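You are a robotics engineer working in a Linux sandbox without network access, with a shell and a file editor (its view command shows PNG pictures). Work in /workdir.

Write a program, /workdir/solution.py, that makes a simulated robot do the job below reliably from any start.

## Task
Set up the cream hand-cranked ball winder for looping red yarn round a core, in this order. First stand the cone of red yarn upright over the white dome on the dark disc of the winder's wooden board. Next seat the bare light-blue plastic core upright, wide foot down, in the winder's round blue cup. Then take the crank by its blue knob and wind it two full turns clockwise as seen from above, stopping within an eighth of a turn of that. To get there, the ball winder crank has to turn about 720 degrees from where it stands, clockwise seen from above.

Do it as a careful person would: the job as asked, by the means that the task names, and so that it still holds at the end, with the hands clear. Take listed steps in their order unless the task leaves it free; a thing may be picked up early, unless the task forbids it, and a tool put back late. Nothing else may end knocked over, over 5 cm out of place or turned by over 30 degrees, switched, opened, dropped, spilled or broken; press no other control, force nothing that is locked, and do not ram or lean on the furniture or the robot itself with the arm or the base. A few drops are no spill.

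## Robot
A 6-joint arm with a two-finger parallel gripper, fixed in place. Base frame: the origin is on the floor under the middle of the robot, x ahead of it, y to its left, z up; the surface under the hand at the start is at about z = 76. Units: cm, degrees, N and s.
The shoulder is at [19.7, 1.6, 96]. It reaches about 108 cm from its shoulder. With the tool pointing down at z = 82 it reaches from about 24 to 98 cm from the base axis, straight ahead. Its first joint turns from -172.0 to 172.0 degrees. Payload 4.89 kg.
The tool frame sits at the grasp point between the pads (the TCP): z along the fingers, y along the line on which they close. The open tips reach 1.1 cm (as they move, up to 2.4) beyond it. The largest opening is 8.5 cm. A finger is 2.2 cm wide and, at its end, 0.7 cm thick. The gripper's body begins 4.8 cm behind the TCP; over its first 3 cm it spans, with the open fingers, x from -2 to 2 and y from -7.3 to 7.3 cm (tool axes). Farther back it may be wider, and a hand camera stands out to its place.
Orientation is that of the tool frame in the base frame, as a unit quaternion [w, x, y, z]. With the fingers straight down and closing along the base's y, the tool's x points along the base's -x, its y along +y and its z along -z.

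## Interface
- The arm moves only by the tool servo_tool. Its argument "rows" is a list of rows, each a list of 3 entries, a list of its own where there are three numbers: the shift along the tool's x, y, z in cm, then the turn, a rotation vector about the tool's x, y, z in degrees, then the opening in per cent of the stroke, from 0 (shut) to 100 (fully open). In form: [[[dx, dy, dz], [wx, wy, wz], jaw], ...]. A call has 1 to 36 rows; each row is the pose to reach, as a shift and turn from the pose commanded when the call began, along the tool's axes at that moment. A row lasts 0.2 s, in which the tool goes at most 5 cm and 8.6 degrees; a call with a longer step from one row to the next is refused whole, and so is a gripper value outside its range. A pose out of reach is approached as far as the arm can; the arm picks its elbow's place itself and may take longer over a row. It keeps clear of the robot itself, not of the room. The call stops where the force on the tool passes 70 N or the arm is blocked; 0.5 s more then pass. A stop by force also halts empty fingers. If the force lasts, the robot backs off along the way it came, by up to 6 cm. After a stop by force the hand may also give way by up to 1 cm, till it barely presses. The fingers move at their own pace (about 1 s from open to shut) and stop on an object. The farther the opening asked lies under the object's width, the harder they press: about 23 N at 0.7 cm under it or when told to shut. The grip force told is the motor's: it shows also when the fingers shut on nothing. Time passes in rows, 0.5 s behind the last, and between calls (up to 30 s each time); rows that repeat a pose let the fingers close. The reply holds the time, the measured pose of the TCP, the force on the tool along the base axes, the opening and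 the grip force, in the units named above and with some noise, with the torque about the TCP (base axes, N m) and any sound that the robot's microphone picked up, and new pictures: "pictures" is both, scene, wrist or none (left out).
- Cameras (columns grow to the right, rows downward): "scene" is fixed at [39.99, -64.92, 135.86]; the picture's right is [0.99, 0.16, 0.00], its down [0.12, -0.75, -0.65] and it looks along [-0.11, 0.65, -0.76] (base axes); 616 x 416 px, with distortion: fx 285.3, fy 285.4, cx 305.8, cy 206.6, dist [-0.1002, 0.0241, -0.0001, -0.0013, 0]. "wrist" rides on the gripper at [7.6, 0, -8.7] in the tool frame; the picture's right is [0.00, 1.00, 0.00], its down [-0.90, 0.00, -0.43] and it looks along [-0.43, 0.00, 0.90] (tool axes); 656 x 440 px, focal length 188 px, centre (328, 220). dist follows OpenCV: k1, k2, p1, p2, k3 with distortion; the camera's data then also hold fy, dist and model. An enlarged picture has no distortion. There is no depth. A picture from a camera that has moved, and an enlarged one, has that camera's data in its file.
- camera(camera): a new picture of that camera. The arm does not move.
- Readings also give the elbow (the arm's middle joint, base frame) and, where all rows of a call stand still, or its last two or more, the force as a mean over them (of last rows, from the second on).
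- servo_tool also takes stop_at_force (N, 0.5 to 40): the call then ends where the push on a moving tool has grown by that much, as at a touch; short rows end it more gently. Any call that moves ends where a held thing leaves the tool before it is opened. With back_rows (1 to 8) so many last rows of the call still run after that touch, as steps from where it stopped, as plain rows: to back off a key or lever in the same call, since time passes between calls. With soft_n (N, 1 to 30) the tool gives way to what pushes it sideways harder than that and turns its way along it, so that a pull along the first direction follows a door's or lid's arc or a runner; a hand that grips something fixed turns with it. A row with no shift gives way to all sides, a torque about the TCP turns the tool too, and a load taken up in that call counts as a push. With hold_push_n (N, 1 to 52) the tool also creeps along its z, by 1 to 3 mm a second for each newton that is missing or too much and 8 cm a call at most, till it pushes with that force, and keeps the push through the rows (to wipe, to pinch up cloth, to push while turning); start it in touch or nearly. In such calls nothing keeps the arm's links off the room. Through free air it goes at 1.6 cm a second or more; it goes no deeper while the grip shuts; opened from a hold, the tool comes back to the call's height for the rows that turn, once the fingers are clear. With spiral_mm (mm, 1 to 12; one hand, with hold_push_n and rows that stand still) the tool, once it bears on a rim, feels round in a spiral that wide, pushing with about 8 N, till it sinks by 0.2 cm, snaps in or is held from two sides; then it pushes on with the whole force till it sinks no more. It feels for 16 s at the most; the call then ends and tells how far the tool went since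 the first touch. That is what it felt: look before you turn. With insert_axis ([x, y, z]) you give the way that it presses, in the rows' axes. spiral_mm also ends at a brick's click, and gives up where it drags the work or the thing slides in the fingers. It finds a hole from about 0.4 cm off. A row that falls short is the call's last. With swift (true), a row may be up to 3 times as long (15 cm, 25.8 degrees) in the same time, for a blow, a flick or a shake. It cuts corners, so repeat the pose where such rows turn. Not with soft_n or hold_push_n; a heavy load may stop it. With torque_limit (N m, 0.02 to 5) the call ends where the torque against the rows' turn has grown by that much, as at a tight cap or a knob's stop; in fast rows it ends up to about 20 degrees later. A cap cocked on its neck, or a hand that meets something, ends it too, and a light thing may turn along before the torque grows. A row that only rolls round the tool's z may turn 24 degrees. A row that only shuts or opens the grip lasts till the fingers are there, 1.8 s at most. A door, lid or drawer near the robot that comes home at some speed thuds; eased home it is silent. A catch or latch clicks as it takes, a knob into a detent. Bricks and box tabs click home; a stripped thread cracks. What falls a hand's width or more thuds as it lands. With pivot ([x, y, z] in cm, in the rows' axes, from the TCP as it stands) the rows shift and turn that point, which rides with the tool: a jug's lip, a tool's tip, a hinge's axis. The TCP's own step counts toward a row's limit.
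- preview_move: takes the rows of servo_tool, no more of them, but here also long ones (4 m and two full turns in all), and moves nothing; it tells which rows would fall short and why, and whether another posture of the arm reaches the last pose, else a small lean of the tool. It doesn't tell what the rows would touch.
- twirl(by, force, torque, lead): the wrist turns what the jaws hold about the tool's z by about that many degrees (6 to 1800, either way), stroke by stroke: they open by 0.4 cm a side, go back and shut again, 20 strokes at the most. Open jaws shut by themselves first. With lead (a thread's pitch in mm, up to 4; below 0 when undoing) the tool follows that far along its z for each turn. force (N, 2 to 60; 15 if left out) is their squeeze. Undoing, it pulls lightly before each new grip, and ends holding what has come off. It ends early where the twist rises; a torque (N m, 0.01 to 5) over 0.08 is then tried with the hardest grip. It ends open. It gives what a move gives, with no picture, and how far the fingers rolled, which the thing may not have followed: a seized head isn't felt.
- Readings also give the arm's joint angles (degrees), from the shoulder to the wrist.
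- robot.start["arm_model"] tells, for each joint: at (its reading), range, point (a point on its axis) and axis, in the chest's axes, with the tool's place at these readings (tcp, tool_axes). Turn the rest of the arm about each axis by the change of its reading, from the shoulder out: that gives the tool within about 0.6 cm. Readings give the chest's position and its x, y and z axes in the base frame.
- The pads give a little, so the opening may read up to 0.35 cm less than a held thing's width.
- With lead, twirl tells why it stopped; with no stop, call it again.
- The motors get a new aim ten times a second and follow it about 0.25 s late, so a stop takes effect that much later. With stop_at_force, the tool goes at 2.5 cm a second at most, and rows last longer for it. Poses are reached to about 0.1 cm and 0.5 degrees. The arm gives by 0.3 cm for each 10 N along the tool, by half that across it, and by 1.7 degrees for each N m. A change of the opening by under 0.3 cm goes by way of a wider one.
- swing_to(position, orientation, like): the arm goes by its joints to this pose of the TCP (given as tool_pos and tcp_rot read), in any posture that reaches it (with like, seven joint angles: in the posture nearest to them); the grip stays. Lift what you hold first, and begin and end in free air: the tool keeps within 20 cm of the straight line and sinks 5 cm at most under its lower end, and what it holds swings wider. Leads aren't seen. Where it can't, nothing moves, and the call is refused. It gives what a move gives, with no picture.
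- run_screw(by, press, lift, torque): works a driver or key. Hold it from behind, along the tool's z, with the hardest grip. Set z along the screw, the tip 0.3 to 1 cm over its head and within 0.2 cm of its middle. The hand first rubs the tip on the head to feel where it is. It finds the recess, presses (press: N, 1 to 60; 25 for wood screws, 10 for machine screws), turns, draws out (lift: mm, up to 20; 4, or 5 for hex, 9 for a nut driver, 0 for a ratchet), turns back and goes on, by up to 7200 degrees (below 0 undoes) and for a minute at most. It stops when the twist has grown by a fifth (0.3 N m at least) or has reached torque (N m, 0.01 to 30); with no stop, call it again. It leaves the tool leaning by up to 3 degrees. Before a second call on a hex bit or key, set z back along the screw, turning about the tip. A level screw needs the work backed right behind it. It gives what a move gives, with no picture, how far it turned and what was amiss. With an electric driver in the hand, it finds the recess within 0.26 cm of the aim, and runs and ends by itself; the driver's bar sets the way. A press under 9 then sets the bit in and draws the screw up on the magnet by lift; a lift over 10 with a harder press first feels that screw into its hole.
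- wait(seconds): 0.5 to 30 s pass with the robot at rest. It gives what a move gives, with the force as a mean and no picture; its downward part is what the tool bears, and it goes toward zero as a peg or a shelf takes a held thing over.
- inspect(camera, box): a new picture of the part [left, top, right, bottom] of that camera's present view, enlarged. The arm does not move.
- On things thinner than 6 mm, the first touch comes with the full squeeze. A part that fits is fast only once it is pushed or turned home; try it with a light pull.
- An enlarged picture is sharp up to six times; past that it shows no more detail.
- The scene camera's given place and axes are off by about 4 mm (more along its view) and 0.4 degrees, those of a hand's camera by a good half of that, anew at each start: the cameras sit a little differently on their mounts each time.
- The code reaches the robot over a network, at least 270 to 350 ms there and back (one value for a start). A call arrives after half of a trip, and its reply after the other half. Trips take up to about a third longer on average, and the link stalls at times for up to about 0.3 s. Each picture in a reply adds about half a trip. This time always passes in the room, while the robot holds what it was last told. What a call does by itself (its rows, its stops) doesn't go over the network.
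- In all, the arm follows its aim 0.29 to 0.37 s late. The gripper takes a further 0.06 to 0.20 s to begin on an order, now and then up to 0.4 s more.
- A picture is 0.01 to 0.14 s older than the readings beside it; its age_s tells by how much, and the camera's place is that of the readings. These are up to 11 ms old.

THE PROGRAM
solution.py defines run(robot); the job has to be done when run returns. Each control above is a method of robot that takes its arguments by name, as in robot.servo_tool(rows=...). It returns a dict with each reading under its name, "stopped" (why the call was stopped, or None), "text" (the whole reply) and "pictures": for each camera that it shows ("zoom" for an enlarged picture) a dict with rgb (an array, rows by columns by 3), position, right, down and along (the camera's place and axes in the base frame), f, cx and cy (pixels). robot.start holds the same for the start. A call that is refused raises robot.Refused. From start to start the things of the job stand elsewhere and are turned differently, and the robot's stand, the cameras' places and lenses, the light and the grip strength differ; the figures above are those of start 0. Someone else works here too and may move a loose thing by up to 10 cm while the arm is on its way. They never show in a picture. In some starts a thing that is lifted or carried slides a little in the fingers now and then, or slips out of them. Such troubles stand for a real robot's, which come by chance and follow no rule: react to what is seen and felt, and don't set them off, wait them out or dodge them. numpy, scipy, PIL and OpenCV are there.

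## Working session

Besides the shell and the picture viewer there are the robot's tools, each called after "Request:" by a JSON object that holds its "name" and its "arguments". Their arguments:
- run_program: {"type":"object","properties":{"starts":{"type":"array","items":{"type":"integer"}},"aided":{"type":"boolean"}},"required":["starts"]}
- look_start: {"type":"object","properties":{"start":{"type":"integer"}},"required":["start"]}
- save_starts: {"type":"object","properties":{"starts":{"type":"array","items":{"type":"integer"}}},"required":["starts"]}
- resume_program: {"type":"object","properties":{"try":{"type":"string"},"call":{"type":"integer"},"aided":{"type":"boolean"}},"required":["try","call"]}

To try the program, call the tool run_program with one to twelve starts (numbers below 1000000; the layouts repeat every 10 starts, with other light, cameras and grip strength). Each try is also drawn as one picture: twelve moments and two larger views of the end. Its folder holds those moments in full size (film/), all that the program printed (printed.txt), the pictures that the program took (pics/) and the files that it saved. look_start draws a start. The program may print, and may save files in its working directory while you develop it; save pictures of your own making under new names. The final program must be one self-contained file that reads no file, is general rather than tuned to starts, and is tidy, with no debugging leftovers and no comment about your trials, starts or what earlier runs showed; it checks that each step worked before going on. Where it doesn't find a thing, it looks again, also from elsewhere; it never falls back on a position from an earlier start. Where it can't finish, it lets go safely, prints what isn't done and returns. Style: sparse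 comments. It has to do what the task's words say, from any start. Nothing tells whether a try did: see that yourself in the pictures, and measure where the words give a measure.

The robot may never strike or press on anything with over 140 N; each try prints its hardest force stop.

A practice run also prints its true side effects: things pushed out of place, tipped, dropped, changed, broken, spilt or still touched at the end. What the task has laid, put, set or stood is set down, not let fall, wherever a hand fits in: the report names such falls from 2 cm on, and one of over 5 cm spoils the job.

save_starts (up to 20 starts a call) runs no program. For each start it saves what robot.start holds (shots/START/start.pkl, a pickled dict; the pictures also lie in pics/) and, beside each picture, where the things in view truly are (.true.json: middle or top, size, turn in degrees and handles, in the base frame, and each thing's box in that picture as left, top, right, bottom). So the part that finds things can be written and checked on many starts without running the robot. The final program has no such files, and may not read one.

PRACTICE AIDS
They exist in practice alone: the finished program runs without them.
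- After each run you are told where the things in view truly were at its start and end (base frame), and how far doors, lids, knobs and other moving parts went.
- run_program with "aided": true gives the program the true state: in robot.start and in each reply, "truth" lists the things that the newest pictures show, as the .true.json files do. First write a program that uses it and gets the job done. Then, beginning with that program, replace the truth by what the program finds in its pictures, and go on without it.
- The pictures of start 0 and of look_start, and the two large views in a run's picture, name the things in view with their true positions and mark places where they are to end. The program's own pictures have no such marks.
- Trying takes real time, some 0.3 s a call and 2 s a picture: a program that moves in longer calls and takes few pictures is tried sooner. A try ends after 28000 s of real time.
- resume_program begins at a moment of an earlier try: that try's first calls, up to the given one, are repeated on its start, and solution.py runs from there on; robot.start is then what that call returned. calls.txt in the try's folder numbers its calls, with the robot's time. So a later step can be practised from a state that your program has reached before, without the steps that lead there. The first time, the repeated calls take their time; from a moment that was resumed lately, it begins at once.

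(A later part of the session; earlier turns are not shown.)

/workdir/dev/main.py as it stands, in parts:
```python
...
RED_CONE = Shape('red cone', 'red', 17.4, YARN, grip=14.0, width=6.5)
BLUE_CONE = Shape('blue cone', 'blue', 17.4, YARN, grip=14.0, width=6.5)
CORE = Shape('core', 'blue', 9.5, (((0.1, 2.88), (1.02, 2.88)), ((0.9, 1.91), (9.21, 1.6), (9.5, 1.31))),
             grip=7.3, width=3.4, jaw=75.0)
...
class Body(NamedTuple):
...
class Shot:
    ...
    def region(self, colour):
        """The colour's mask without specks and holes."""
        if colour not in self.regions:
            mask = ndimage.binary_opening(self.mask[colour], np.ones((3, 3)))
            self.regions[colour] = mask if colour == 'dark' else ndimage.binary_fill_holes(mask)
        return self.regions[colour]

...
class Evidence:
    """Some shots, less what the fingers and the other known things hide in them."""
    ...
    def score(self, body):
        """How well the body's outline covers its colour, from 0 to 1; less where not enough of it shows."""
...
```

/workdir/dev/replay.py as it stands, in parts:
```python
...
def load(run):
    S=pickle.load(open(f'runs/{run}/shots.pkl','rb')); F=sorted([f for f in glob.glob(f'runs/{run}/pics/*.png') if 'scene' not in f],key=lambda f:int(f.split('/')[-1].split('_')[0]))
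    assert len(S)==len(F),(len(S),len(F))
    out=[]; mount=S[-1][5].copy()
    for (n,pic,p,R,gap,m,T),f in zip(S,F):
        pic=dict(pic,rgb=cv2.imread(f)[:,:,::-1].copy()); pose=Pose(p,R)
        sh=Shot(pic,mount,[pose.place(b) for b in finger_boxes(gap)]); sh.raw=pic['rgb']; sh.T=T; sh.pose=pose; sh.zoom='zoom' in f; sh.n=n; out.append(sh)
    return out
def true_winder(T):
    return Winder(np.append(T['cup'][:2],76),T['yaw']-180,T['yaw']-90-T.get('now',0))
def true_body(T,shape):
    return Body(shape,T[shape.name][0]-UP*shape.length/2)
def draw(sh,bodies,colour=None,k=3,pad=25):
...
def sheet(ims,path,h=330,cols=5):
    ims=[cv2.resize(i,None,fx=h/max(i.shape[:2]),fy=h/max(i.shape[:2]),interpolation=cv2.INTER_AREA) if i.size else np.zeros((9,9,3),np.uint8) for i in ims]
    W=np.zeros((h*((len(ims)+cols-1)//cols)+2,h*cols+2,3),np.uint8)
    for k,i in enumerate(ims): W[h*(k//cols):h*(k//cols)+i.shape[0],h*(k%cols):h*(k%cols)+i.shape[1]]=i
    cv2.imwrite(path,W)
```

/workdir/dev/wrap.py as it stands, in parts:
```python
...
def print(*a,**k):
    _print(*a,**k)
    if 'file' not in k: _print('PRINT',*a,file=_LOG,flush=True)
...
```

```bash
cd /workdir; sed -n 780,1111p dev/main.py; cat dev/wrap.py
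```

```text
    def search_winder(self):
        arm, pictures = self.arm, self.robot.start['pictures']
        self.views.append(arm.shot(pictures['wrist']))
        winder = spot_winder([Shot(pictures['scene']), self.views[0]]) or spot_winder([Shot(pictures['scene'])])
        if winder:
            yield winder
        arm.glide(arm.aim.backed(max(TABLE + 50 - arm.aim.p[2], 0)))
        for azimuth in (-30, 0, 30, 60, -60):
            place = arm.linkage.shoulder * (1, 1, 0) + 50 * heading(azimuth) + (TABLE + 50) * UP
            shots = []
            for side in (90, 270):
                arm.glide(Pose(place, pointing_down(azimuth + side)))
                shots.append(arm.look())
            winder = spot_winder(shots)
            if winder:
                yield winder

    def survey(self):
        """Finds the winder, measures it and sets the hand camera right by it."""
        for self.winder in self.search_winder():
            self.fresh, close = [], []
            for count, distance in enumerate((32, 32, 32, 20, 20, 32, 26, 32), 1):
                wide = self.look_at(self.winder.at((2, 5, 5) if distance > 25 else (3, 1, 6)), distance)
                marks = self.winder.cup.outline(1.0) + self.winder.disc.outline(1.0)
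                if distance > 25:
                    marks += Body(DISC, self.winder.at((-7.2, 11.5, 8))).outline(1.5)
                close.append(self.arm.close_up(wide, marks))
                if count == 3:
                    self.winder = spot_winder(self.fresh) or self.winder
                if count >= 5 and self.measure_winder(close):
                    return
        raise Failure('the winder was not found')

    def measure_winder(self, close):
        rough = spot_winder(self.fresh)
        if rough is None:
            return False
        winder, mount = fit_winder(rough, close, (CUP, DISC))
        crank = spot_crank(winder, Evidence(close, enough=1.0))
        if crank is None:
            return False
        winder, mount = fit_winder(winder._replace(crank=crank), close, (CUP, DISC, KNOB))
        self.arm.mount[:] = mount
        if min(Evidence(close).score(body) for body in (winder.cup, winder.knob)) < 0.6:
            self.arm.mount[:] = 0
            return False
        self.winder, self.first_crank = winder, winder.crank
        return True

    def locate(self, shape):
        """Places the thing from the fresh shots; also tells whether they show it well enough to be sure."""
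        self.bodies.pop(shape, None)
        shots, others = self.fresh[-5:], self.others(shape)
        body = Evidence(shots, others).locate(shape, self.winder.origin) if shots else None
        if body:
            self.bodies[shape] = body
        return body, bool(body and Evidence(shots, others, enough=1.5).best([body]))

    def find(self, shape, place=None):
        """Looks for the thing at the place, then all round the winder. An unusual pose must be seen twice."""
        targets = [] if place is None else [place] * 3
        targets += [self.winder.at(radius * heading(angle) + (6, 0, 4))
                    for radius in (22, 36) for angle in (0, -100, 50, -50, 100)]
        before, tries = None, 0
        while targets:
            body, sure = self.locate(shape)
            if sure and (body.tilt < 0.5 or before and body.distance(before) < 1.5):
                return body
            before, tries = body, (tries + 1) % 4 if body else 0
            self.look_at(body.centre if tries else targets.pop(0))
        raise Failure(f'the {shape.name} was not found')

    def is_seated(self, shape, seat):
        """Whether the thing stands on the seat, as seen from two or three sides."""
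        ideal = Body(shape, seat)
        for _ in range(3):
            self.look_at(ideal.centre)
            if len(self.fresh) > 1:
                evidence = Evidence(self.fresh[-3:], self.others(shape), enough=0.45)
                body = evidence.best([evidence.refine(ideal, (0.7, 0.7, 0.7, 5, 5, 5))])
                if body and body.tilt < 6 and body.distance(ideal) < 1.1:
                    self.bodies[shape] = ideal
                    return True
        return False

    def recheck(self, body):
        """The body's place in a new shot, or None."""
        self.fresh = []
        shot = self.look()
        for other in list(self.bodies.values()):
            evidence = Evidence([shot], self.others(other.shape))
            if other.shape != body.shape and evidence.score(other) < 0.6:
                self.bodies[other.shape] = evidence.track(other) or other
        seen = Evidence([shot], self.others(body.shape)).track(body)
        self.bodies[body.shape] = seen or body
        return seen

    # ------------------------------------------------------------ picking and placing

    def effort(self, poses, space, gap):
        """What speaks against working in these poses: obstacles, a leaning hand and a long roll of the wrist."""
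        balls, linkage = hand_balls(gap), self.arm.linkage
        lean = np.degrees(np.arccos(np.clip(-poses.z[..., 2], -1, 1)))
        return (space.crowding(poses, balls) + 0.5 * space.crowding(poses.backed(HOVER), balls)
                + 0.05 * lean + (lean / 25) ** 2 + 100 * poses.R[..., 2, 1] ** 2
                + abs(linkage.roll(poses) - linkage.roll(self.arm.aim)) / 200)

    def choose_hold(self, body, seat):
        space, gap = self.space(body), 0.085 * body.shape.jaw
        poses = holds(body)
        cost = self.effort(poses, space, gap) + np.where(poses.z[..., 2] > -0.5, np.inf, 0)
        cost += self.effort(holds(Body(body.shape, seat)), space, gap).min(1, keepdims=True)
        if cost.min() > 400:
            raise Failure(f'the {body.shape.name} is out of reach')
        return poses[np.unravel_index(cost.argmin(), cost.shape)]

    def pick(self, body, seat):
        arm, shape = self.arm, body.shape
        arm.set_jaw(shape.jaw)
        for _ in range(8):
            hold = self.choose_hold(body, seat)
            self.travel(hold.backed(HOVER), self.space())
            planned, body = body, self.recheck(body)
            if body is None:
                raise Setback(f'the {shape.name} is not where it was')
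            if body.distance(planned) > 0.6:
                continue
            hold = hold.shifted(body.centre - planned.centre)
            arm.glide(hold.backed(HOVER))
            arm.settle()
            arrived = arm.glide(hold, step=0.5, stop_at_force=5)
            seen = self.recheck(body)
            if arrived and seen and seen.distance(body) < 0.7:
                break
            arm.glide(hold.backed(HOVER), step=1)
            body = seen or body
        else:
            raise Setback(f'the {shape.name} does not stay in place')
        arm.set_jaw(0.0)
        if abs(arm.gap - shape.width) > 0.6:
            raise Setback(f'the {shape.name} is not gripped properly')
        arm.take(self.bodies.pop(shape))

    def check_load(self):
        """Measures how the held thing sits between the fingers."""
        arm = self.arm
        wide = arm.look()
        expected, pose = arm.held.in_room(arm.pose), arm.pose
        evidence = Evidence([arm.close_up(wide, expected.outline(1.5))], self.others(expected.shape))
        hanging = np.degrees(np.arctan2(np.cross(expected.axis, UP) @ pose.R[:, 1], expected.axis[2]))
        trials = [expected.moved(0, turn(pose.R[:, 1], angle), pose.p)
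                  for angle in np.linspace(0, hanging, 1 + int(abs(hanging) / 12))]
        seen = evidence.best([evidence.refine(body, (0.4, 0.2, 0.5, 0.1, 4, 0.1), pose.R, pose.p) for body in trials])
        if seen:
            arm.take(seen)

    def carry(self, end, space):
        arm = self.arm
        balls = np.vstack([hand_balls(arm.gap), load_balls(arm.held)])
        arm.glide(*space.route(arm.aim, end, balls), step=1.5)

    def choose_setting(self, seat, space):
        poses = settings(self.arm.held, seat)
        cost = self.effort(poses, space, 0.085 * self.arm.held.shape.jaw)
        if cost.min() > 400:
            raise Setback('the seat is out of reach')
        return poses[cost.argmin()]

    def place(self, seat, clearance):
        """Sets the held thing down on the seat, which lies `clearance` under what surrounds it, and lets go."""
        arm, space = self.arm, self.space()
        above = (clearance + MARGIN) * UP
        arm.glide(arm.aim.backed(MARGIN), step=0.8)
        self.check_load()
        for _ in range(4):
            # The grip is checked once more beside the seat, where the thing stands out from its background.
            beside = self.choose_setting(seat, space).shifted(above + 9 * heading(np.arange(0, 360, 20)))
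            balls = np.vstack([hand_balls(arm.gap), load_balls(arm.held)])
            self.carry(beside[np.argmin(space.crowding(beside, balls) + 0.2 * norm(beside.p - arm.aim.p))], space)
            self.check_load()
            setting = self.choose_setting(seat, space)
            self.carry(setting.shifted(above), space)
            arm.glide(setting.shifted((clearance + 0.7) * UP), step=0.6)
            arm.settle()
            miss = (seat - arm.held.in_room(arm.pose).foot) * (1, 1, 0)
            arm.glide(arm.aim.shifted(miss))
            touched = not arm.glide(setting.shifted(miss - 1.2 * UP), step=0.3, stop_at_force=4)
            if touched and arm.held.in_room(arm.pose).foot[2] < seat[2] + 0.8:
                return self.release()
            arm.glide(setting.shifted(above), step=0.8)
        raise Failure(f'the {arm.held.shape.name} does not go into its seat')

    def release(self):
        arm = self.arm
        body = self.bodies[arm.held.shape] = arm.held.in_room(arm.pose)
        arm.set_jaw(body.shape.jaw)
        arm.glide(arm.aim.backed(HOVER), step=1)

    def stand(self, shape, seat, clearance):
        """Fetches the thing and stands it on the seat, beginning again after a slip or a miss."""
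        place = None
        for _ in range(7):
            try:
                if shape in self.bodies:
                    place = self.bodies[shape].centre
                self.pick(self.find(shape, place), seat)
                self.place(seat, clearance)
                self.fresh = []
                if self.is_seated(shape, seat):
                    return
                print(f'Trying again: the {shape.name} is not standing in its seat.')
            except Setback as setback:
                print(f'Trying again: {setback}.')
                if isinstance(setback, Slip):
                    place = np.append(setback.body.centre[:2], self.winder.origin[2] + 4)
                self.let_go()
                self.fresh = []
        raise Failure(f'the {shape.name} could not be put in place')

    def let_go(self):
        """Sets down what the hand holds on a free spot of the table, and lifts the open hand clear."""
        arm = self.arm
        if arm.held:
            try:
                self.park()
            except Setback as setback:
                print(f'While putting down: {setback}.')
        arm.set_jaw(max(arm.jaw, 75.0, min(arm.gap / 0.085 + 25, 100.0)))
        arm.glide(arm.aim.backed(np.clip(self.winder.origin[2] + 24 - arm.aim.p[2], 1, 12)), step=1)
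        self.robot.wait(seconds=2)

    def park(self):
        space = self.space()
        spots = self.winder.at(*corners(np.arange(0, 31, 5), np.arange(-30, 31, 5), (0,)))
        room = np.min([space.room(spots + shift + 2 * UP) for shift in 5 * heading(np.arange(0, 360, 30))], 0)
        spot = spots[np.argmin(norm(spots - self.arm.aim.p) + 200 * (room < 1.9))]
        setting = self.choose_setting(spot, space)
        self.carry(setting.shifted(MARGIN * UP), space)
        self.arm.glide(setting.shifted(-2 * UP), step=0.3, stop_at_force=4)
        self.release()

    # ------------------------------------------------------------ cranking

    def read_crank(self):
        """Updates the crank's angle from a new shot."""
        self.fresh = []
        self.look()
        for _ in range(4):
            crank = spot_crank(self.winder, Evidence(self.fresh[-1:], self.others(KNOB)))
            if crank is not None:
                return crank
            self.look_at(self.winder.at((-7.2, 11.5, 8)), 26.0)
        raise Failure('the crank knob was not found')

    def choose_stroke(self, sweep, space):
        """Poses along the longest free arc; the hand turns with the crank, as the knob does not spin."""
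        angles = self.winder.crank - np.linspace(0, sweep, 2 + int(abs(sweep) / 5))
        arcs = Pose(self.winder.knob_foot(angles) + KNOB.grip * UP, pointing_down(angles + [[180], [0]]))
        rolls = self.arm.linkage.roll(arcs)
        free = space.crowding(arcs, hand_balls(KNOB.width)[[1, 2, 4, 5, 6, 7, 8, 9]], 1.0) < 0.05
        lengths = np.cumprod(free & (abs(rolls - rolls[:, :1] - np.linspace(0, sweep, len(angles))) < 90), 1).sum(1)
        if lengths.max() < 2:
            raise Failure('there is no room to turn the crank')
        return arcs[lengths.argmax(), :lengths.max()], angles[:lengths.max()]

    def stroke(self, sweep):
        arm, space = self.arm, self.space(self.winder.knob)
        arc, angles = self.choose_stroke(sweep, space)
        self.travel(arc[0].backed(HOVER), space)
        arm.settle()
        if not arm.glide(arc[0], step=0.5, stop_at_force=6):
            raise Setback('the hand met something above the knob')
        arm.settle()
        arm.set_jaw(0.0)
        if abs(arm.gap - KNOB.width) > 0.6:
            raise Setback('the knob is not gripped properly')
        try:
            if not arm.follow(arc[1:], stop_at_force=25):
                raise Setback('the crank resists')
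        finally:
            self.winder = self.winder._replace(crank=angles[np.argmin(norm(arc.R[..., 0] - arm.pose.R[:, 0]))])

    def wind(self):
        arm, setbacks = self.arm, 0
        arm.set_jaw(KNOB.jaw)
        for _ in range(12):
            self.winder = self.winder._replace(crank=self.winder.crank + wrap(self.read_crank() - self.winder.crank))
            left = WINDING - (self.first_crank - self.winder.crank)
            if abs(left) < 15:
                return
            if setbacks > 3:
                break
            try:
                self.stroke(left)
            except Setback as setback:
                print(f'Trying again: {setback}.')
                setbacks += 1
            arm.set_jaw(KNOB.jaw)
            arm.glide(arm.aim.backed(HOVER), step=1.2)
        raise Failure(f'the crank has turned {self.first_crank - self.winder.crank:.0f} degrees')

    def confirm(self):
        """Takes the hand clear and checks that cone and core are still in place."""
        self.fresh = []
        for shape, seat in ((RED_CONE, self.winder.cone_seat), (CORE, self.winder.core_seat)):
            if not self.is_seated(shape, seat):
                raise Failure(f'the {shape.name} has left its seat')


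def run(robot):
    job = Job(robot)
    steps = ['stand the red cone over the dome', 'seat the core in the cup', 'wind the crank two turns', 'final check']
    try:
        job.survey()
        for shape in (BLUE_CONE, RED_CONE, CORE):
            job.locate(shape)
        job.stand(RED_CONE, job.winder.cone_seat, DOME.length)
        steps.pop(0)
        job.stand(CORE, job.winder.core_seat, 1.5)
        steps.pop(0)
        job.wind()
        steps.pop(0)
        job.confirm()
        print(f'Done: the crank has turned {job.first_crank - job.winder.crank:.0f} degrees.')
    except (Failure, robot.Refused) as failure:
        print(f'Stopped: {failure}. Not done: {"; ".join(steps)}.')
        try:
            if job.winder:
                job.let_go()
        except (Failure, robot.Refused) as trouble:
            print(f'The hand could not be taken clear: {trouble}.')


# ================= dev wrapper (aided runs only) =================
import time as _time, traceback as _tb, pickle as _pk
_LOG = open('log.txt', 'w'); _T = {}; _S = {'n': 0, 'shots': []}
def _log(*a):
    print(*a, file=_LOG, flush=True)
def _r(v, k=2): return np.round(v, k).tolist()
def _note(T):
    for t in T or []:
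        if t['name']=='ball winder chuck' and 'top' in t: _T['cup']=np.array(t['top']); _T['yaw']=t['yaw']
        if t['name']=='ball winder cone seat': _T['seat']=np.array(t['top'])
        if t['name']=='ball winder crank': _T['knob']=np.array(t['handles'][0]); _T['now']=t['now']
        if t['name']=='ball winder core': _T['core']=(np.array(t['centre']), t['tilt'])
    cones=[t for t in T or [] if t['name']=='small yarn cone']
    for t in cones:
        if 'yaw' in _T:
            _T['red cone' if abs((t['yaw']-_T['yaw']+180)%360-180)>1 else 'blue cone']=(np.array(t['centre']), t['tilt'])
def _err(b):
    if b is None: return None
    t=_T.get(b.shape.name)
    return f'{b.shape.name} c={_r(b.centre,1)} tilt={b.tilt:.1f}' + (f' ERR={_r(b.centre-t[0])} truetilt={t[1]}' if t else '')
def _patch(cls, name, after):
    f = getattr(cls, name)
    def g(self, *a, **k):
        t0=_time.process_time(); r = f(self, *a, **k); after(self, r, _time.process_time()-t0, *a, **k); return r
    setattr(cls, name, g)
class _Robot:
    def __init__(s, r): s.r=r; s.start=r.start; s.Refused=r.Refused; _note(r.start.get('truth'))
    def __getattr__(s, n):
        def f(**k):
            r=getattr(s.r,n)(**k); _S['n']+=1; _note(r.get('truth'))
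            extra=[l for l in r['text'].split('\n') if 'heard' in l or 'reach' in l]
            if r.get('stopped') or extra: _log('   call',_S['n'],'t',r.get('clock'),r.get('stopped'),extra,r.get('tool_pos'),r.get('wrist_force'),'gap',r.get('finger_gap'))
            return r
        return f
def _shot(self, r, dt, picture):
    r.index=len(_S['shots']); r.raw=picture['rgb']; _S['shots'].append((_S['n'], {k:v for k,v in picture.items() if k!='rgb'}, self.pose.p, self.pose.R, self.gap, self.mount.copy(), dict(_T)))
_patch(Arm,'shot',_shot)
def _az(R): return f'az={np.degrees(np.arctan2(R[1,0],R[0,0])):.0f} lean={np.degrees(np.arccos(min(1,-R[2,2]))):.0f}'
_patch(Job,'look_at',lambda s,r,dt,t,*a:_log('look_at',_r(t,0),'from',_r(s.arm.pose.p,0),_az(s.arm.pose.R),'shot',r.index,'call',_S['n'],f'cpu {dt:.1f}'))
_patch(Job,'measure_winder',lambda s,r,dt,c:_log('winder',r,'cup',_r(s.winder.core_seat-_T['cup']),'seat',_r(s.winder.cone_seat-_T['seat']),'knob',_r(s.winder.knob.centre-_T['knob']),'mount',_r(s.arm.mount),'scores',_r([Evidence(c).score(b) for b in (s.winder.cup,s.winder.knob)]),f'cpu {dt:.1f}'))
_patch(Job,'locate',lambda s,r,dt,sh,*a:s.fresh and _log('locate',sh.name,[x.index for x in s.fresh[-5:]],_err(r[0]),r[1],_S.get('best'),_S.get('best2'),f'cpu {dt:.1f}'))
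def _best(s,r,dt,bodies,*a): _S['body']=r; _S['best2']=_S.get('best'); _S['best']=_r(sorted([s.score(b) for b in bodies])[::-1][:4])
_patch(Evidence,'best',_best)
_patch(Job,'recheck',lambda s,r,dt,b:_log('recheck call',_S['n'],_err(r),_S.get('best'),f'cpu {dt:.1f}'))
_patch(Job,'is_seated',lambda s,r,dt,*a:_log('is_seated',r,_S.get('best'),_err(_S.get('body'))))
_patch(Job,'choose_hold',lambda s,r,dt,*a:_log('hold',_r(r.p,1),_az(r.R),f'cpu {dt:.1f}'))
_patch(Job,'choose_setting',lambda s,r,dt,*a:_log('setting',_r(r.p,1),_az(r.R)))
_patch(Job,'pick',lambda s,r,dt,*a:_log('picked call',_S['n'],'gap',s.arm.gap,s.arm.reading['grasp_force'],'held',_r(s.arm.held.foot),_r(s.arm.held.axis,3)))
_patch(Job,'check_load',lambda s,r,dt:_log('load call',_S['n'],_r(s.arm.held.foot),_r(s.arm.held.axis,3),_err(s.arm.held.in_room(s.arm.pose)),_S.get('best'),'gap',s.arm.gap))
_patch(Space,'route',lambda s,r,dt,st,*a:_log('  route',_r(st.p,0),[_r(k.p,0) for k in r],f'cpu {dt:.1f}'))
_rel=Job.release
def _release(s):
    _log('release call',_S['n'],'foot',_r(s.arm.held.in_room(s.arm.pose).foot),'F',s.arm.reading['wrist_force'],'t',s.arm.reading['clock']); return _rel(s)
Job.release=_release
_patch(Job,'read_crank',lambda s,r,dt:_log('crank call',_S['n'],round(r,1),'expected',round(float(s.winder.crank),1),'now',_T.get('now'),f'cpu {dt:.1f}'))
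_patch(Job,'choose_stroke',lambda s,r,dt,*a:_log('stroke',_r(r[1][[0,-1]],0),_az(r[0].R[0]),'roll',_r(s.arm.linkage.roll(r[0])[[0,-1]],0)))
_print=print
def print(*a,**k):
    _print(*a,**k)
    if 'file' not in k: _print('PRINT',*a,file=_LOG,flush=True)
_run=run
def run(robot):
    try: _run(_Robot(robot))
    except Exception: _log(_tb.format_exc()); raise
    finally: _pk.dump(_S['shots'],open('shots.pkl','wb'))
```

```bash
cd /workdir; grep -v route runs/009_start8/log.txt | cut -c1-220; echo ======; grep -v route runs/009_start13/log.txt | cut -c1-220
```

```text
look_at [65.0, -16.0, 81.0] from [58.0, -22.0, 102.0] az=-140 lean=30 shot 1 call 2 cpu 0.2
look_at [65.0, -16.0, 81.0] from [72.0, -10.0, 102.0] az=40 lean=30 shot 3 call 5 cpu 0.4
look_at [65.0, -16.0, 81.0] from [61.0, -8.0, 102.0] az=120 lean=30 shot 5 call 8 cpu 0.4
look_at [63.0, -19.0, 82.0] from [64.0, -20.0, 94.0] az=-60 lean=30 shot 7 call 11 cpu 0.5
look_at [63.0, -19.0, 82.0] from [69.0, -21.0, 92.0] az=160 lean=10 shot 9 call 14 cpu 0.6
winder True cup [-0.01, 0.01, 0.06] seat [-0.03, 0.1, 0.06] knob [-0.07, 0.09, -0.04] mount [-0.02, 0.05, 0.17, 0.37, 0.03, 0.2] scores [0.97, 0.92] cpu 6.8
locate blue cone [1, 3, 5, 7, 9] blue cone c=[57.3, -38.9, 84.8] tilt=0.0 ERR=[-0.04, 0.05, 0.06] truetilt=0 True [0.94] [0.94, 0.94, 0.94, 0.87] cpu 1.5
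locate red cone [1, 3, 5, 7, 9] red cone c=[45.5, -34.6, 84.8] tilt=0.0 ERR=[0.0, 0.05, 0.06] truetilt=0 True [0.96] [0.96, 0.96, 0.96, 0.81] cpu 1.4
locate core [1, 3, 5, 7, 9] core c=[94.0, -42.9, 80.8] tilt=0.0 ERR=[0.02, 0.12, 0.11] truetilt=0 True [0.89] [0.88, 0.88, 0.81, 0.81] cpu 1.3
locate red cone [1, 3, 5, 7, 9] red cone c=[45.5, -34.6, 84.8] tilt=0.0 ERR=[0.0, 0.05, 0.06] truetilt=0 True [0.96] [0.96, 0.96, 0.96, 0.81] cpu 1.2
hold [45.5, -34.6, 90.1] az=135 lean=0 cpu 0.2
recheck call 17 red cone c=[45.6, -34.7, 84.8] tilt=0.0 ERR=[0.06, -0.02, 0.06] truetilt=0 [0.98, 0.98, 0.98, 0.98] cpu 0.2
recheck call 21 red cone c=[45.4, -34.7, 84.8] tilt=0.0 ERR=[-0.06, 0.05, 0.06] truetilt=0 [0.87, 0.87, 0.85, 0.69] cpu 0.2
picked call 22 gap 6.52 19.5 held [0.09, -0.0, 14.02] [0.002, -0.0, -1.0]
load call 25 [0.04, -0.0, 13.78] [0.007, -0.0, -1.0] red cone c=[45.5, -34.6, 87.5] tilt=0.3 ERR=[-0.0, 0.04, 0.28] truetilt=0 [0.99] gap 6.52
setting [69.7, -25.7, 91.6] az=165 lean=0
load call 28 [-0.03, 0.0, 13.77] [0.014, -0.0, -1.0] red cone c=[61.0, -28.8, 91.9] tilt=0.3 ERR=[-0.12, 0.03, 0.36] truetilt=0 [1.0] gap 6.52
setting [69.7, -25.7, 91.6] az=165 lean=1
   call 33 t 95.0 stopped in row 14: the force on the tool changed by as much as was asked; the commanded pose now lies on the row's line, as far along as the tool got [] [69.7, -25.77, 91.92] [-0.7, 0.2, 0.0] gap 6.52
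release call 33 foot [69.62, -25.76, 78.15] F [-0.7, 0.2, 0.0] t 95.0
look_at [70.0, -26.0, 87.0] from [61.0, -23.0, 108.0] az=160 lean=30 shot 17 call 37 cpu 0.5
look_at [70.0, -26.0, 87.0] from [73.0, -26.0, 109.0] az=0 lean=15 shot 18 call 39 cpu 0.5
is_seated True [0.95] red cone c=[69.5, -25.7, 86.9] tilt=0.1 ERR=[-0.14, 0.11, 0.35] truetilt=0
locate core [17, 18] core c=[93.6, -42.6, 81.0] tilt=11.1 ERR=[-0.42, 0.37, 0.27] truetilt=0 False [0.62] [0.92, 0.91, 0.9, 0.89] cpu 0.6
look_at [94.0, -43.0, 81.0] from [89.0, -35.0, 102.0] az=120 lean=29 shot 19 call 41 cpu 0.4
locate core [17, 18, 19] core c=[94.0, -43.0, 80.8] tilt=0.0 ERR=[0.04, 0.0, 0.11] truetilt=0 True [0.84] [0.84, 0.84, 0.84, 0.75] cpu 1.0
hold [94.0, -43.0, 83.4] az=120 lean=24 cpu 0.2
recheck call 44 core c=[94.0, -43.0, 80.8] tilt=0.0 ERR=[-0.02, -0.01, 0.11] truetilt=0 [0.78, 0.78, 0.56, 0.44] cpu 0.3
recheck call 49 core c=[93.9, -42.9, 80.8] tilt=0.0 ERR=[-0.06, 0.06, 0.11] truetilt=0 [0.97, 0.97, 0.6, 0.26] cpu 0.4
picked call 50 gap 3.47 20.3 held [3.05, -0.0, 6.7] [-0.403, -0.0, -0.915]
load call 53 [2.82, -0.0, 7.33] [-0.226, 0.0, -0.974] core c=[93.4, -42.2, 82.8] tilt=10.7 ERR=[-0.29, 0.41, -0.54] truetilt=0 [0.94] gap 3.47
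setting [60.0, -19.4, 89.2] az=120 lean=13
load call 57 [2.98, -0.0, 6.61] [-0.34, 0.0, -0.941] core c=[68.2, -15.7, 91.2] tilt=7.1 ERR=[-0.16, 0.28, 0.27] truetilt=11 [0.97] gap 3.47
setting [59.6, -19.0, 88.7] az=105 lean=20
   call 62 t 165.1 stopped in row 9: the force on the tool changed by as much as was asked; the commanded pose now lies on the row's line, as far along as the tool got [] [59.67, -19.07, 88.94] [0.1, 0.6, -0.4] gap 3.47
release call 62 foot [59.49, -18.52, 81.71] F [0.1, 0.6, -0.4] t 165.1
look_at [59.0, -18.0, 86.0] from [55.0, -11.0, 108.0] az=120 lean=30 shot 26 call 66 cpu 0.3
look_at [59.0, -18.0, 86.0] from [61.0, -27.0, 107.0] az=-80 lean=30 shot 27 call 68 cpu 0.3
look_at [59.0, -18.0, 86.0] from [68.0, -15.0, 108.0] az=20 lean=30 shot 28 call 71 cpu 0.4
is_seated True [0.79] core c=[59.6, -18.6, 86.6] tilt=1.7 ERR=[0.08, 0.05, 0.53] truetilt=0
crank call 73 47.3 expected 45.4 now -0.0 cpu 0.1
stroke [47.0, -187.0] az=-133 lean=0 roll [-62.0, 167.0]
crank call 82 173.1 expected -186.7 now 231.4 cpu 0.2
stroke [-187.0, -361.0] az=173 lean=0 roll [-13.0, 164.0]
crank call 90 0.4 expected -361.1 now 404.5 cpu 0.1
stroke [-360.0, -545.0] az=-180 lean=0 roll [-18.0, 164.0]
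crank call 102 175.4 expected -544.6 now 589.0 cpu 0.2
stroke [-545.0, -675.0] az=175 lean=0 roll [-16.0, 120.0]
crank call 111 48.5 expected -674.6 now 716.8 cpu 0.1
look_at [70.0, -26.0, 87.0] from [74.0, -18.0, 108.0] az=60 lean=30 shot 34 call 113 cpu 0.4
look_at [70.0, -26.0, 87.0] from [65.0, -34.0, 108.0] az=-120 lean=30 shot 35 call 115 cpu 0.3
is_seated True [0.91] red cone c=[69.6, -25.6, 86.8] tilt=0.2 ERR=[-0.04, 0.2, 0.32] truetilt=0
look_at [59.0, -18.0, 86.0] from [51.0, -16.0, 107.0] az=160 lean=30 shot 36 call 117 cpu 0.3
look_at [59.0, -18.0, 86.0] from [53.0, -16.0, 108.0] az=-20 lean=10 shot 37 call 119 cpu 0.3
look_at [59.0, -18.0, 86.0] from [58.0, -10.0, 107.0] az=100 lean=30 shot 38 call 121 cpu 0.4
is_seated False [0.43] None
PRINT Stopped: the core has left its seat. Not done: final check.
======
look_at [61.0, -20.0, 81.0] from [53.0, -23.0, 102.0] az=-160 lean=30 shot 1 call 2 cpu 0.2
look_at [61.0, -20.0, 81.0] from [70.0, -17.0, 102.0] az=20 lean=30 shot 3 call 5 cpu 0.4
look_at [61.0, -20.0, 81.0] from [60.0, -12.0, 102.0] az=100 lean=30 shot 5 call 8 cpu 0.4
look_at [59.0, -24.0, 82.0] from [60.0, -25.0, 94.0] az=-60 lean=30 shot 7 call 11 cpu 0.3
look_at [59.0, -24.0, 82.0] from [64.0, -28.0, 92.0] az=140 lean=10 shot 9 call 14 cpu 0.3
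winder True cup [-0.09, -0.01, -0.02] seat [-0.12, -0.04, -0.02] knob [-0.1, -0.05, -0.12] mount [0.03, 0.13, 0.02, -0.04, -0.08, 0.1] scores [0.97, 0.94] cpu 10.4
locate blue cone [1, 3, 5, 7, 9] blue cone c=[57.2, -46.0, 84.7] tilt=0.0 ERR=[-0.11, 0.03, -0.02] truetilt=0 True [0.91] [0.91, 0.91, 0.91, 0.78] cpu 1.3
locate red cone [1, 3, 5, 7, 9] red cone c=[38.4, -32.3, 84.7] tilt=0.0 ERR=[-0.05, -0.08, -0.02] truetilt=0 True [0.95] [0.95, 0.95, 0.95, 0.77] cpu 1.4
locate core [1, 3, 5, 7, 9] core c=[82.1, -28.5, 80.7] tilt=0.0 ERR=[-0.13, -0.12, 0.03] truetilt=0 True [0.98] [0.98, 0.98, 0.8, 0.8] cpu 1.4
locate red cone [1, 3, 5, 7, 9] red cone c=[38.4, -32.3, 84.7] tilt=0.0 ERR=[-0.05, -0.08, -0.02] truetilt=0 True [0.95] [0.95, 0.95, 0.95, 0.77] cpu 1.3
hold [38.4, -32.3, 90.0] az=120 lean=0 cpu 0.6
recheck call 17 red cone c=[38.5, -32.3, 84.7] tilt=0.0 ERR=[-0.04, -0.15, -0.02] truetilt=0 [0.96, 0.96, 0.96] cpu 0.2
recheck call 22 red cone c=[38.4, -32.3, 84.7] tilt=0.0 ERR=[-0.09, -0.1, -0.02] truetilt=0 [0.87, 0.87, 0.7, 0.66] cpu 0.2
picked call 23 gap 6.49 28.3 held [-0.04, -0.0, 14.02] [-0.002, 0.0, -1.0]
load call 26 [-0.24, -0.0, 14.96] [0.048, 0.0, -0.999] red cone c=[38.4, -32.2, 86.3] tilt=2.9 ERR=[-0.1, 0.15, -1.03] truetilt=0 [0.84] gap 6.49
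setting [66.4, -29.6, 92.7] az=150 lean=3
   call 27 t 84.2 stopped in row 14: the held thing left the tool; the commanded pose is now the measured one [] [53.54, -32.43, 96.82] [-0.2, -0.4, -1.0] gap 0.02
PRINT Trying again: the red cone slipped out.
look_at [53.0, -32.0, 80.0] from [46.0, -26.0, 101.0] az=140 lean=30 shot 15 call 32 cpu 0.3
locate red cone [15] red cone c=[47.2, -32.2, 84.7] tilt=0.0 ERR=[-0.1, -0.0, -0.02] truetilt=0 False [0.65] [0.97, 0.97, 0.95, 0.91] cpu 0.5
look_at [47.0, -32.0, 85.0] from [56.0, -35.0, 106.0] az=-20 lean=30 shot 16 call 34 cpu 0.4
locate red cone [15, 16] red cone c=[47.2, -32.2, 84.7] tilt=0.0 ERR=[-0.08, -0.02, -0.02] truetilt=0 True [0.97] [0.97, 0.97, 0.97, 0.94] cpu 0.7
hold [47.2, -32.2, 90.0] az=-30 lean=0 cpu 0.2
recheck call 37 red cone c=[47.0, -32.2, 84.7] tilt=0.0 ERR=[-0.27, -0.01, -0.02] truetilt=0 [0.99, 0.99, 0.99] cpu 0.2
recheck call 42 red cone c=[47.2, -32.2, 84.7] tilt=0.0 ERR=[-0.13, -0.03, -0.02] truetilt=0 [0.84, 0.84, 0.82, 0.64] cpu 0.3
picked call 43 gap 6.48 28.4 held [0.03, 0.0, 14.01] [0.001, -0.0, -1.0]
load call 46 [-0.07, 0.0, 13.8] [0.02, 0.0, -1.0] red cone c=[47.1, -32.3, 87.4] tilt=1.1 ERR=[0.03, -0.06, 0.15] truetilt=0 [1.0] gap 6.48
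setting [65.8, -29.3, 91.6] az=-15 lean=1
load call 49 [-0.09, 0.0, 13.72] [0.02, 0.0, -1.0] red cone c=[57.5, -32.4, 91.8] tilt=0.1 ERR=[0.02, 0.06, 0.24] truetilt=1 [1.0] gap 6.48
setting [65.8, -29.3, 91.5] az=-15 lean=1
   call 54 t 143.2 stopped in row 13: the force on the tool changed by as much as was asked; the commanded pose now lies on the row's line, as far along as the tool got [] [65.85, -29.17, 91.85] [0.2, -0.9, -1.3] gap 6.4
release call 54 foot [66.03, -29.24, 78.13] F [0.2, -0.9, -1.3] t 143.2
look_at [66.0, -29.0, 86.0] from [70.0, -22.0, 108.0] az=60 lean=30 shot 23 call 58 cpu 0.4
look_at [66.0, -29.0, 86.0] from [61.0, -37.0, 108.0] az=-120 lean=30 shot 24 call 60 cpu 0.3
is_seated True [0.94] red cone c=[66.1, -29.0, 86.5] tilt=2.5 ERR=[-0.01, 0.17, -0.02] truetilt=0
locate core [23, 24] core c=[82.1, -28.5, 80.7] tilt=0.0 ERR=[-0.12, -0.13, 0.03] truetilt=0 True [0.92] [0.92, 0.81, 0.76, 0.75] cpu 0.7
hold [82.1, -28.5, 83.3] az=-90 lean=0 cpu 0.2
recheck call 63 core c=[82.1, -28.5, 80.7] tilt=0.0 ERR=[-0.11, -0.07, 0.03] truetilt=0 [0.94, 0.94, 0.94] cpu 0.2
recheck call 66 core c=[82.1, -28.4, 80.7] tilt=0.0 ERR=[-0.1, -0.01, 0.03] truetilt=0 [0.97, 0.97, 0.65] cpu 0.3
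picked call 67 gap 3.47 28.9 held [-0.06, 0.0, 7.28] [0.0, -0.0, -1.0]
load call 70 [0.07, 0.0, 7.16] [0.004, -0.0, -1.0] core c=[82.1, -28.5, 83.3] tilt=0.3 ERR=[-0.01, -0.14, 0.13] truetilt=0 [0.99] gap 3.47
setting [55.9, -22.0, 88.5] az=-75 lean=0
   call 71 t 190.0 stopped in row 26: the held thing left the tool; the commanded pose is now the measured one ['heard: thud'] [72.34, -7.13, 92.15] [0.0, -0.2, 0.4] gap 0.0
PRINT Trying again: the core slipped out.
look_at [72.0, -7.0, 80.0] from [74.0, -16.0, 101.0] az=-80 lean=30 shot 29 call 76 cpu 0.3
locate core [29] core c=[71.1, -0.9, 78.7] tilt=108.7 ERR=[0.02, -0.23, 0.48] truetilt=98 False [0.56] [0.93, 0.93, 0.93, 0.93] cpu 0.4
look_at [71.0, -1.0, 79.0] from [63.0, 2.0, 100.0] az=160 lean=30 shot 30 call 78 cpu 0.5
locate core [29, 30] core c=[71.1, -0.7, 78.4] tilt=98.1 ERR=[-0.03, 0.05, 0.19] truetilt=98 True [0.92] [0.92, 0.92, 0.92, 0.7] cpu 0.7
look_at [71.0, -1.0, 78.0] from [65.0, -3.0, 100.0] az=20 lean=10 shot 31 call 80 cpu 0.3
locate core [29, 30, 31] core c=[71.1, -0.7, 78.4] tilt=97.5 ERR=[-0.03, 0.01, 0.2] truetilt=98 True [0.93] [0.93, 0.7, 0.57, 0.54] cpu 0.8
hold [68.7, -1.5, 79.0] az=-161 lean=18 cpu 0.2
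recheck call 82 core c=[71.0, -0.7, 78.4] tilt=97.7 ERR=[-0.14, -0.03, 0.19] truetilt=98 [0.95, 0.95, 0.95, 0.95] cpu 0.2
recheck call 87 core c=[70.8, -0.8, 78.4] tilt=98.3 ERR=[-0.27, -0.12, 0.21] truetilt=98 [0.99, 0.99, 0.99, 0.6] cpu 0.3
picked call 88 gap 3.37 29.2 held [-6.76, -0.0, 1.99] [0.987, 0.0, -0.161]
load call 91 [-6.33, -0.0, 2.14] [0.968, 0.0, -0.251] core c=[70.0, -1.0, 81.0] tilt=93.0 ERR=[-0.71, -0.19, 0.39] truetilt=98 [1.0, 0.99, 0.99, 0.99] gap 3.37
setting [55.7, -22.5, 88.0] az=60 lean=75
load call 95 [-6.62, -0.0, 2.23] [0.974, -0.0, -0.227] core c=[47.6, -25.0, 89.7] tilt=1.4 ERR=[-0.14, -0.26, 0.46] truetilt=5 [1.0] gap 3.37
setting [55.6, -22.7, 88.3] az=60 lean=77
   call 100 t 268.2 stopped in row 8: the force on the tool changed by as much as was asked; the commanded pose now lies on the row's line, as far along as the tool got [] [55.66, -22.6, 88.93] [0.2, 0.4, -0.6] gap 3.37
release call 100 foot [55.98, -22.05, 81.98] F [0.2, 0.4, -0.6] t 268.2
look_at [56.0, -22.0, 86.0] from [49.0, -16.0, 107.0] az=140 lean=30 shot 38 call 104 cpu 0.4
look_at [56.0, -22.0, 86.0] from [65.0, -22.0, 108.0] az=-0 lean=30 shot 39 call 106 cpu 0.4
is_seated True [0.92] core c=[55.9, -22.1, 86.5] tilt=2.4 ERR=[-0.16, -0.21, 0.4] truetilt=0
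crank call 108 46.6 expected 45.1 now 0.1 cpu 0.2
stroke [47.0, -187.0] az=-133 lean=0 roll [-66.0, 162.0]
crank call 120 172.3 expected -187.2 now 232.4 cpu 0.1
stroke [-188.0, -367.0] az=172 lean=0 roll [-18.0, 164.0]
crank call 129 -6.7 expected -366.7 now 411.6 cpu 0.1
stroke [-367.0, -551.0] az=173 lean=0 roll [-16.0, 165.0]
crank call 139 170.8 expected -550.6 now 593.9 cpu 0.3
stroke [-549.0, -675.0] az=171 lean=0 roll [-16.0, 116.0]
crank call 149 45.9 expected -674.9 now 719.1 cpu 0.3
look_at [66.0, -29.0, 86.0] from [70.0, -22.0, 108.0] az=60 lean=30 shot 45 call 151 cpu 1.0
look_at [66.0, -29.0, 86.0] from [61.0, -37.0, 108.0] az=-120 lean=30 shot 46 call 153 cpu 0.6
is_seated True [0.98] red cone c=[66.1, -29.1, 86.5] tilt=2.2 ERR=[-0.02, 0.15, 0.0] truetilt=0
look_at [56.0, -22.0, 86.0] from [47.0, -19.0, 107.0] az=160 lean=30 shot 47 call 155 cpu 0.7
is_seated True [0.93] core c=[55.9, -22.0, 86.4] tilt=2.5 ERR=[-0.24, -0.14, 0.26] truetilt=0
PRINT Done: the crank has turned 719 degrees.
```

```bash
cd /workdir; cat dev/replay.py; cat dev/ed.py; ls runs/009_start8 runs/009_start13; cat runs/009_start13/printed.txt
```

```text
import sys,pickle,glob; sys.path.insert(0,'dev')
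from main import *
def load(run):
    S=pickle.load(open(f'runs/{run}/shots.pkl','rb')); F=sorted([f for f in glob.glob(f'runs/{run}/pics/*.png') if 'scene' not in f],key=lambda f:int(f.split('/')[-1].split('_')[0]))
    assert len(S)==len(F),(len(S),len(F))
    out=[]; mount=S[-1][5].copy()
    for (n,pic,p,R,gap,m,T),f in zip(S,F):
        pic=dict(pic,rgb=cv2.imread(f)[:,:,::-1].copy()); pose=Pose(p,R)
        sh=Shot(pic,mount,[pose.place(b) for b in finger_boxes(gap)]); sh.raw=pic['rgb']; sh.T=T; sh.pose=pose; sh.zoom='zoom' in f; sh.n=n; out.append(sh)
    return out
def true_winder(T):
    return Winder(np.append(T['cup'][:2],76),T['yaw']-180,T['yaw']-90-T.get('now',0))
def true_body(T,shape):
    return Body(shape,T[shape.name][0]-UP*shape.length/2)
def draw(sh,bodies,colour=None,k=3,pad=25):
    im=sh.raw[:,:,::-1].copy(); im=cv2.resize(im,None,fx=k,fy=k,interpolation=cv2.INTER_CUBIC)
    if colour:
        for q in sh.border(colour)[0]: cv2.circle(im,tuple(np.round((q+.5)*k-.5).astype(int).tolist()),1,(255,0,255),-1)
    pts=[]
    for b in bodies:
        for part in b.outline():
            uv=(sh.project(part)+.5)*k-.5; pts.append(uv)
            cv2.polylines(im,[cv2.convexHull(np.round(uv*8).astype(np.int32))],True,(0,255,0),1,cv2.LINE_AA,3)
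    pts=np.vstack(pts); lo=np.maximum(pts.min(0)-pad,0).astype(int); hi=(pts.max(0)+pad).astype(int)
    return im[lo[1]:hi[1],lo[0]:hi[0]]
def sheet(ims,path,h=330,cols=5):
    ims=[cv2.resize(i,None,fx=h/max(i.shape[:2]),fy=h/max(i.shape[:2]),interpolation=cv2.INTER_AREA) if i.size else np.zeros((9,9,3),np.uint8) for i in ims]
    W=np.zeros((h*((len(ims)+cols-1)//cols)+2,h*cols+2,3),np.uint8)
    for k,i in enumerate(ims): W[h*(k//cols):h*(k//cols)+i.shape[0],h*(k%cols):h*(k%cols)+i.shape[1]]=i
    cv2.imwrite(path,W)
class Ed:
    def __init__(s,path='dev/main.py'): s.path=path; s.s=open(path).read()
    def sub(s,a,b,new):
        assert s.s.count(a)==1,(a,s.s.count(a)); i=s.s.index(a); j=s.s.index(b,i); s.s=s.s[:i]+new+s.s[j:]
    def rep(s,a,b):
        assert s.s.count(a)==1,(a,s.s.count(a)); s.s=s.s.replace(a,b)
    def save(s): open(s.path,'w').write(s.s)
runs/009_start13:
calls.txt
film
film.png
log.txt
pics
printed.txt
shots.pkl
solution.py

runs/009_start8:
calls.txt
film
film.png
log.txt
pics
printed.txt
shots.pkl
solution.py
Trying again: the red cone slipped out.
Trying again: the core slipped out.
Done: the crank has turned 719 degrees.
```

```bash
cd /workdir; cat > dev/t5.py <<'E'
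import sys; sys.path.insert(0,'dev')
from replay import *
S=load('009_start8')
W=true_winder(S[-1].T)
core=Body(CORE,W.core_seat)
others=[W.cup,W.knob,Body(RED_CONE,W.cone_seat),true_body(S[-1].T,BLUE_CONE)]
ims=[]
for k in (26,27,28,34,35,36,37,38):
    sh=S[k]
    ev=Evidence([sh],others,enough=1e-3); ev2=Evidence([sh],others,enough=1)
    print(k,round(ev.score(core),2),round(ev2.score(core)/max(ev.score(core),1e-6),2))
    a=draw(sh,[core],'blue',k=5,pad=80)
    ims.append(a)
    raw=sh.raw; m=raw.copy(); h=ev.views[0][1]; m[h]=(m[h]*0.4).astype(np.uint8); m[sh.region('blue')&~h]=(0,0,255)
    sh.raw=m; ims.append(draw(sh,[core],None,k=5,pad=80)); sh.raw=raw
sheet(ims,'/tmp/a.png',h=300,cols=4)
E
python3 dev/t5.py
```

```text
26 0.96 0.26
27 0.64 0.28
28 0.77 0.27
34 0.56 0.31
35 0.51 0.33
36 0.86 0.27
37 0.0 0.36
38 0.44 0.28
```

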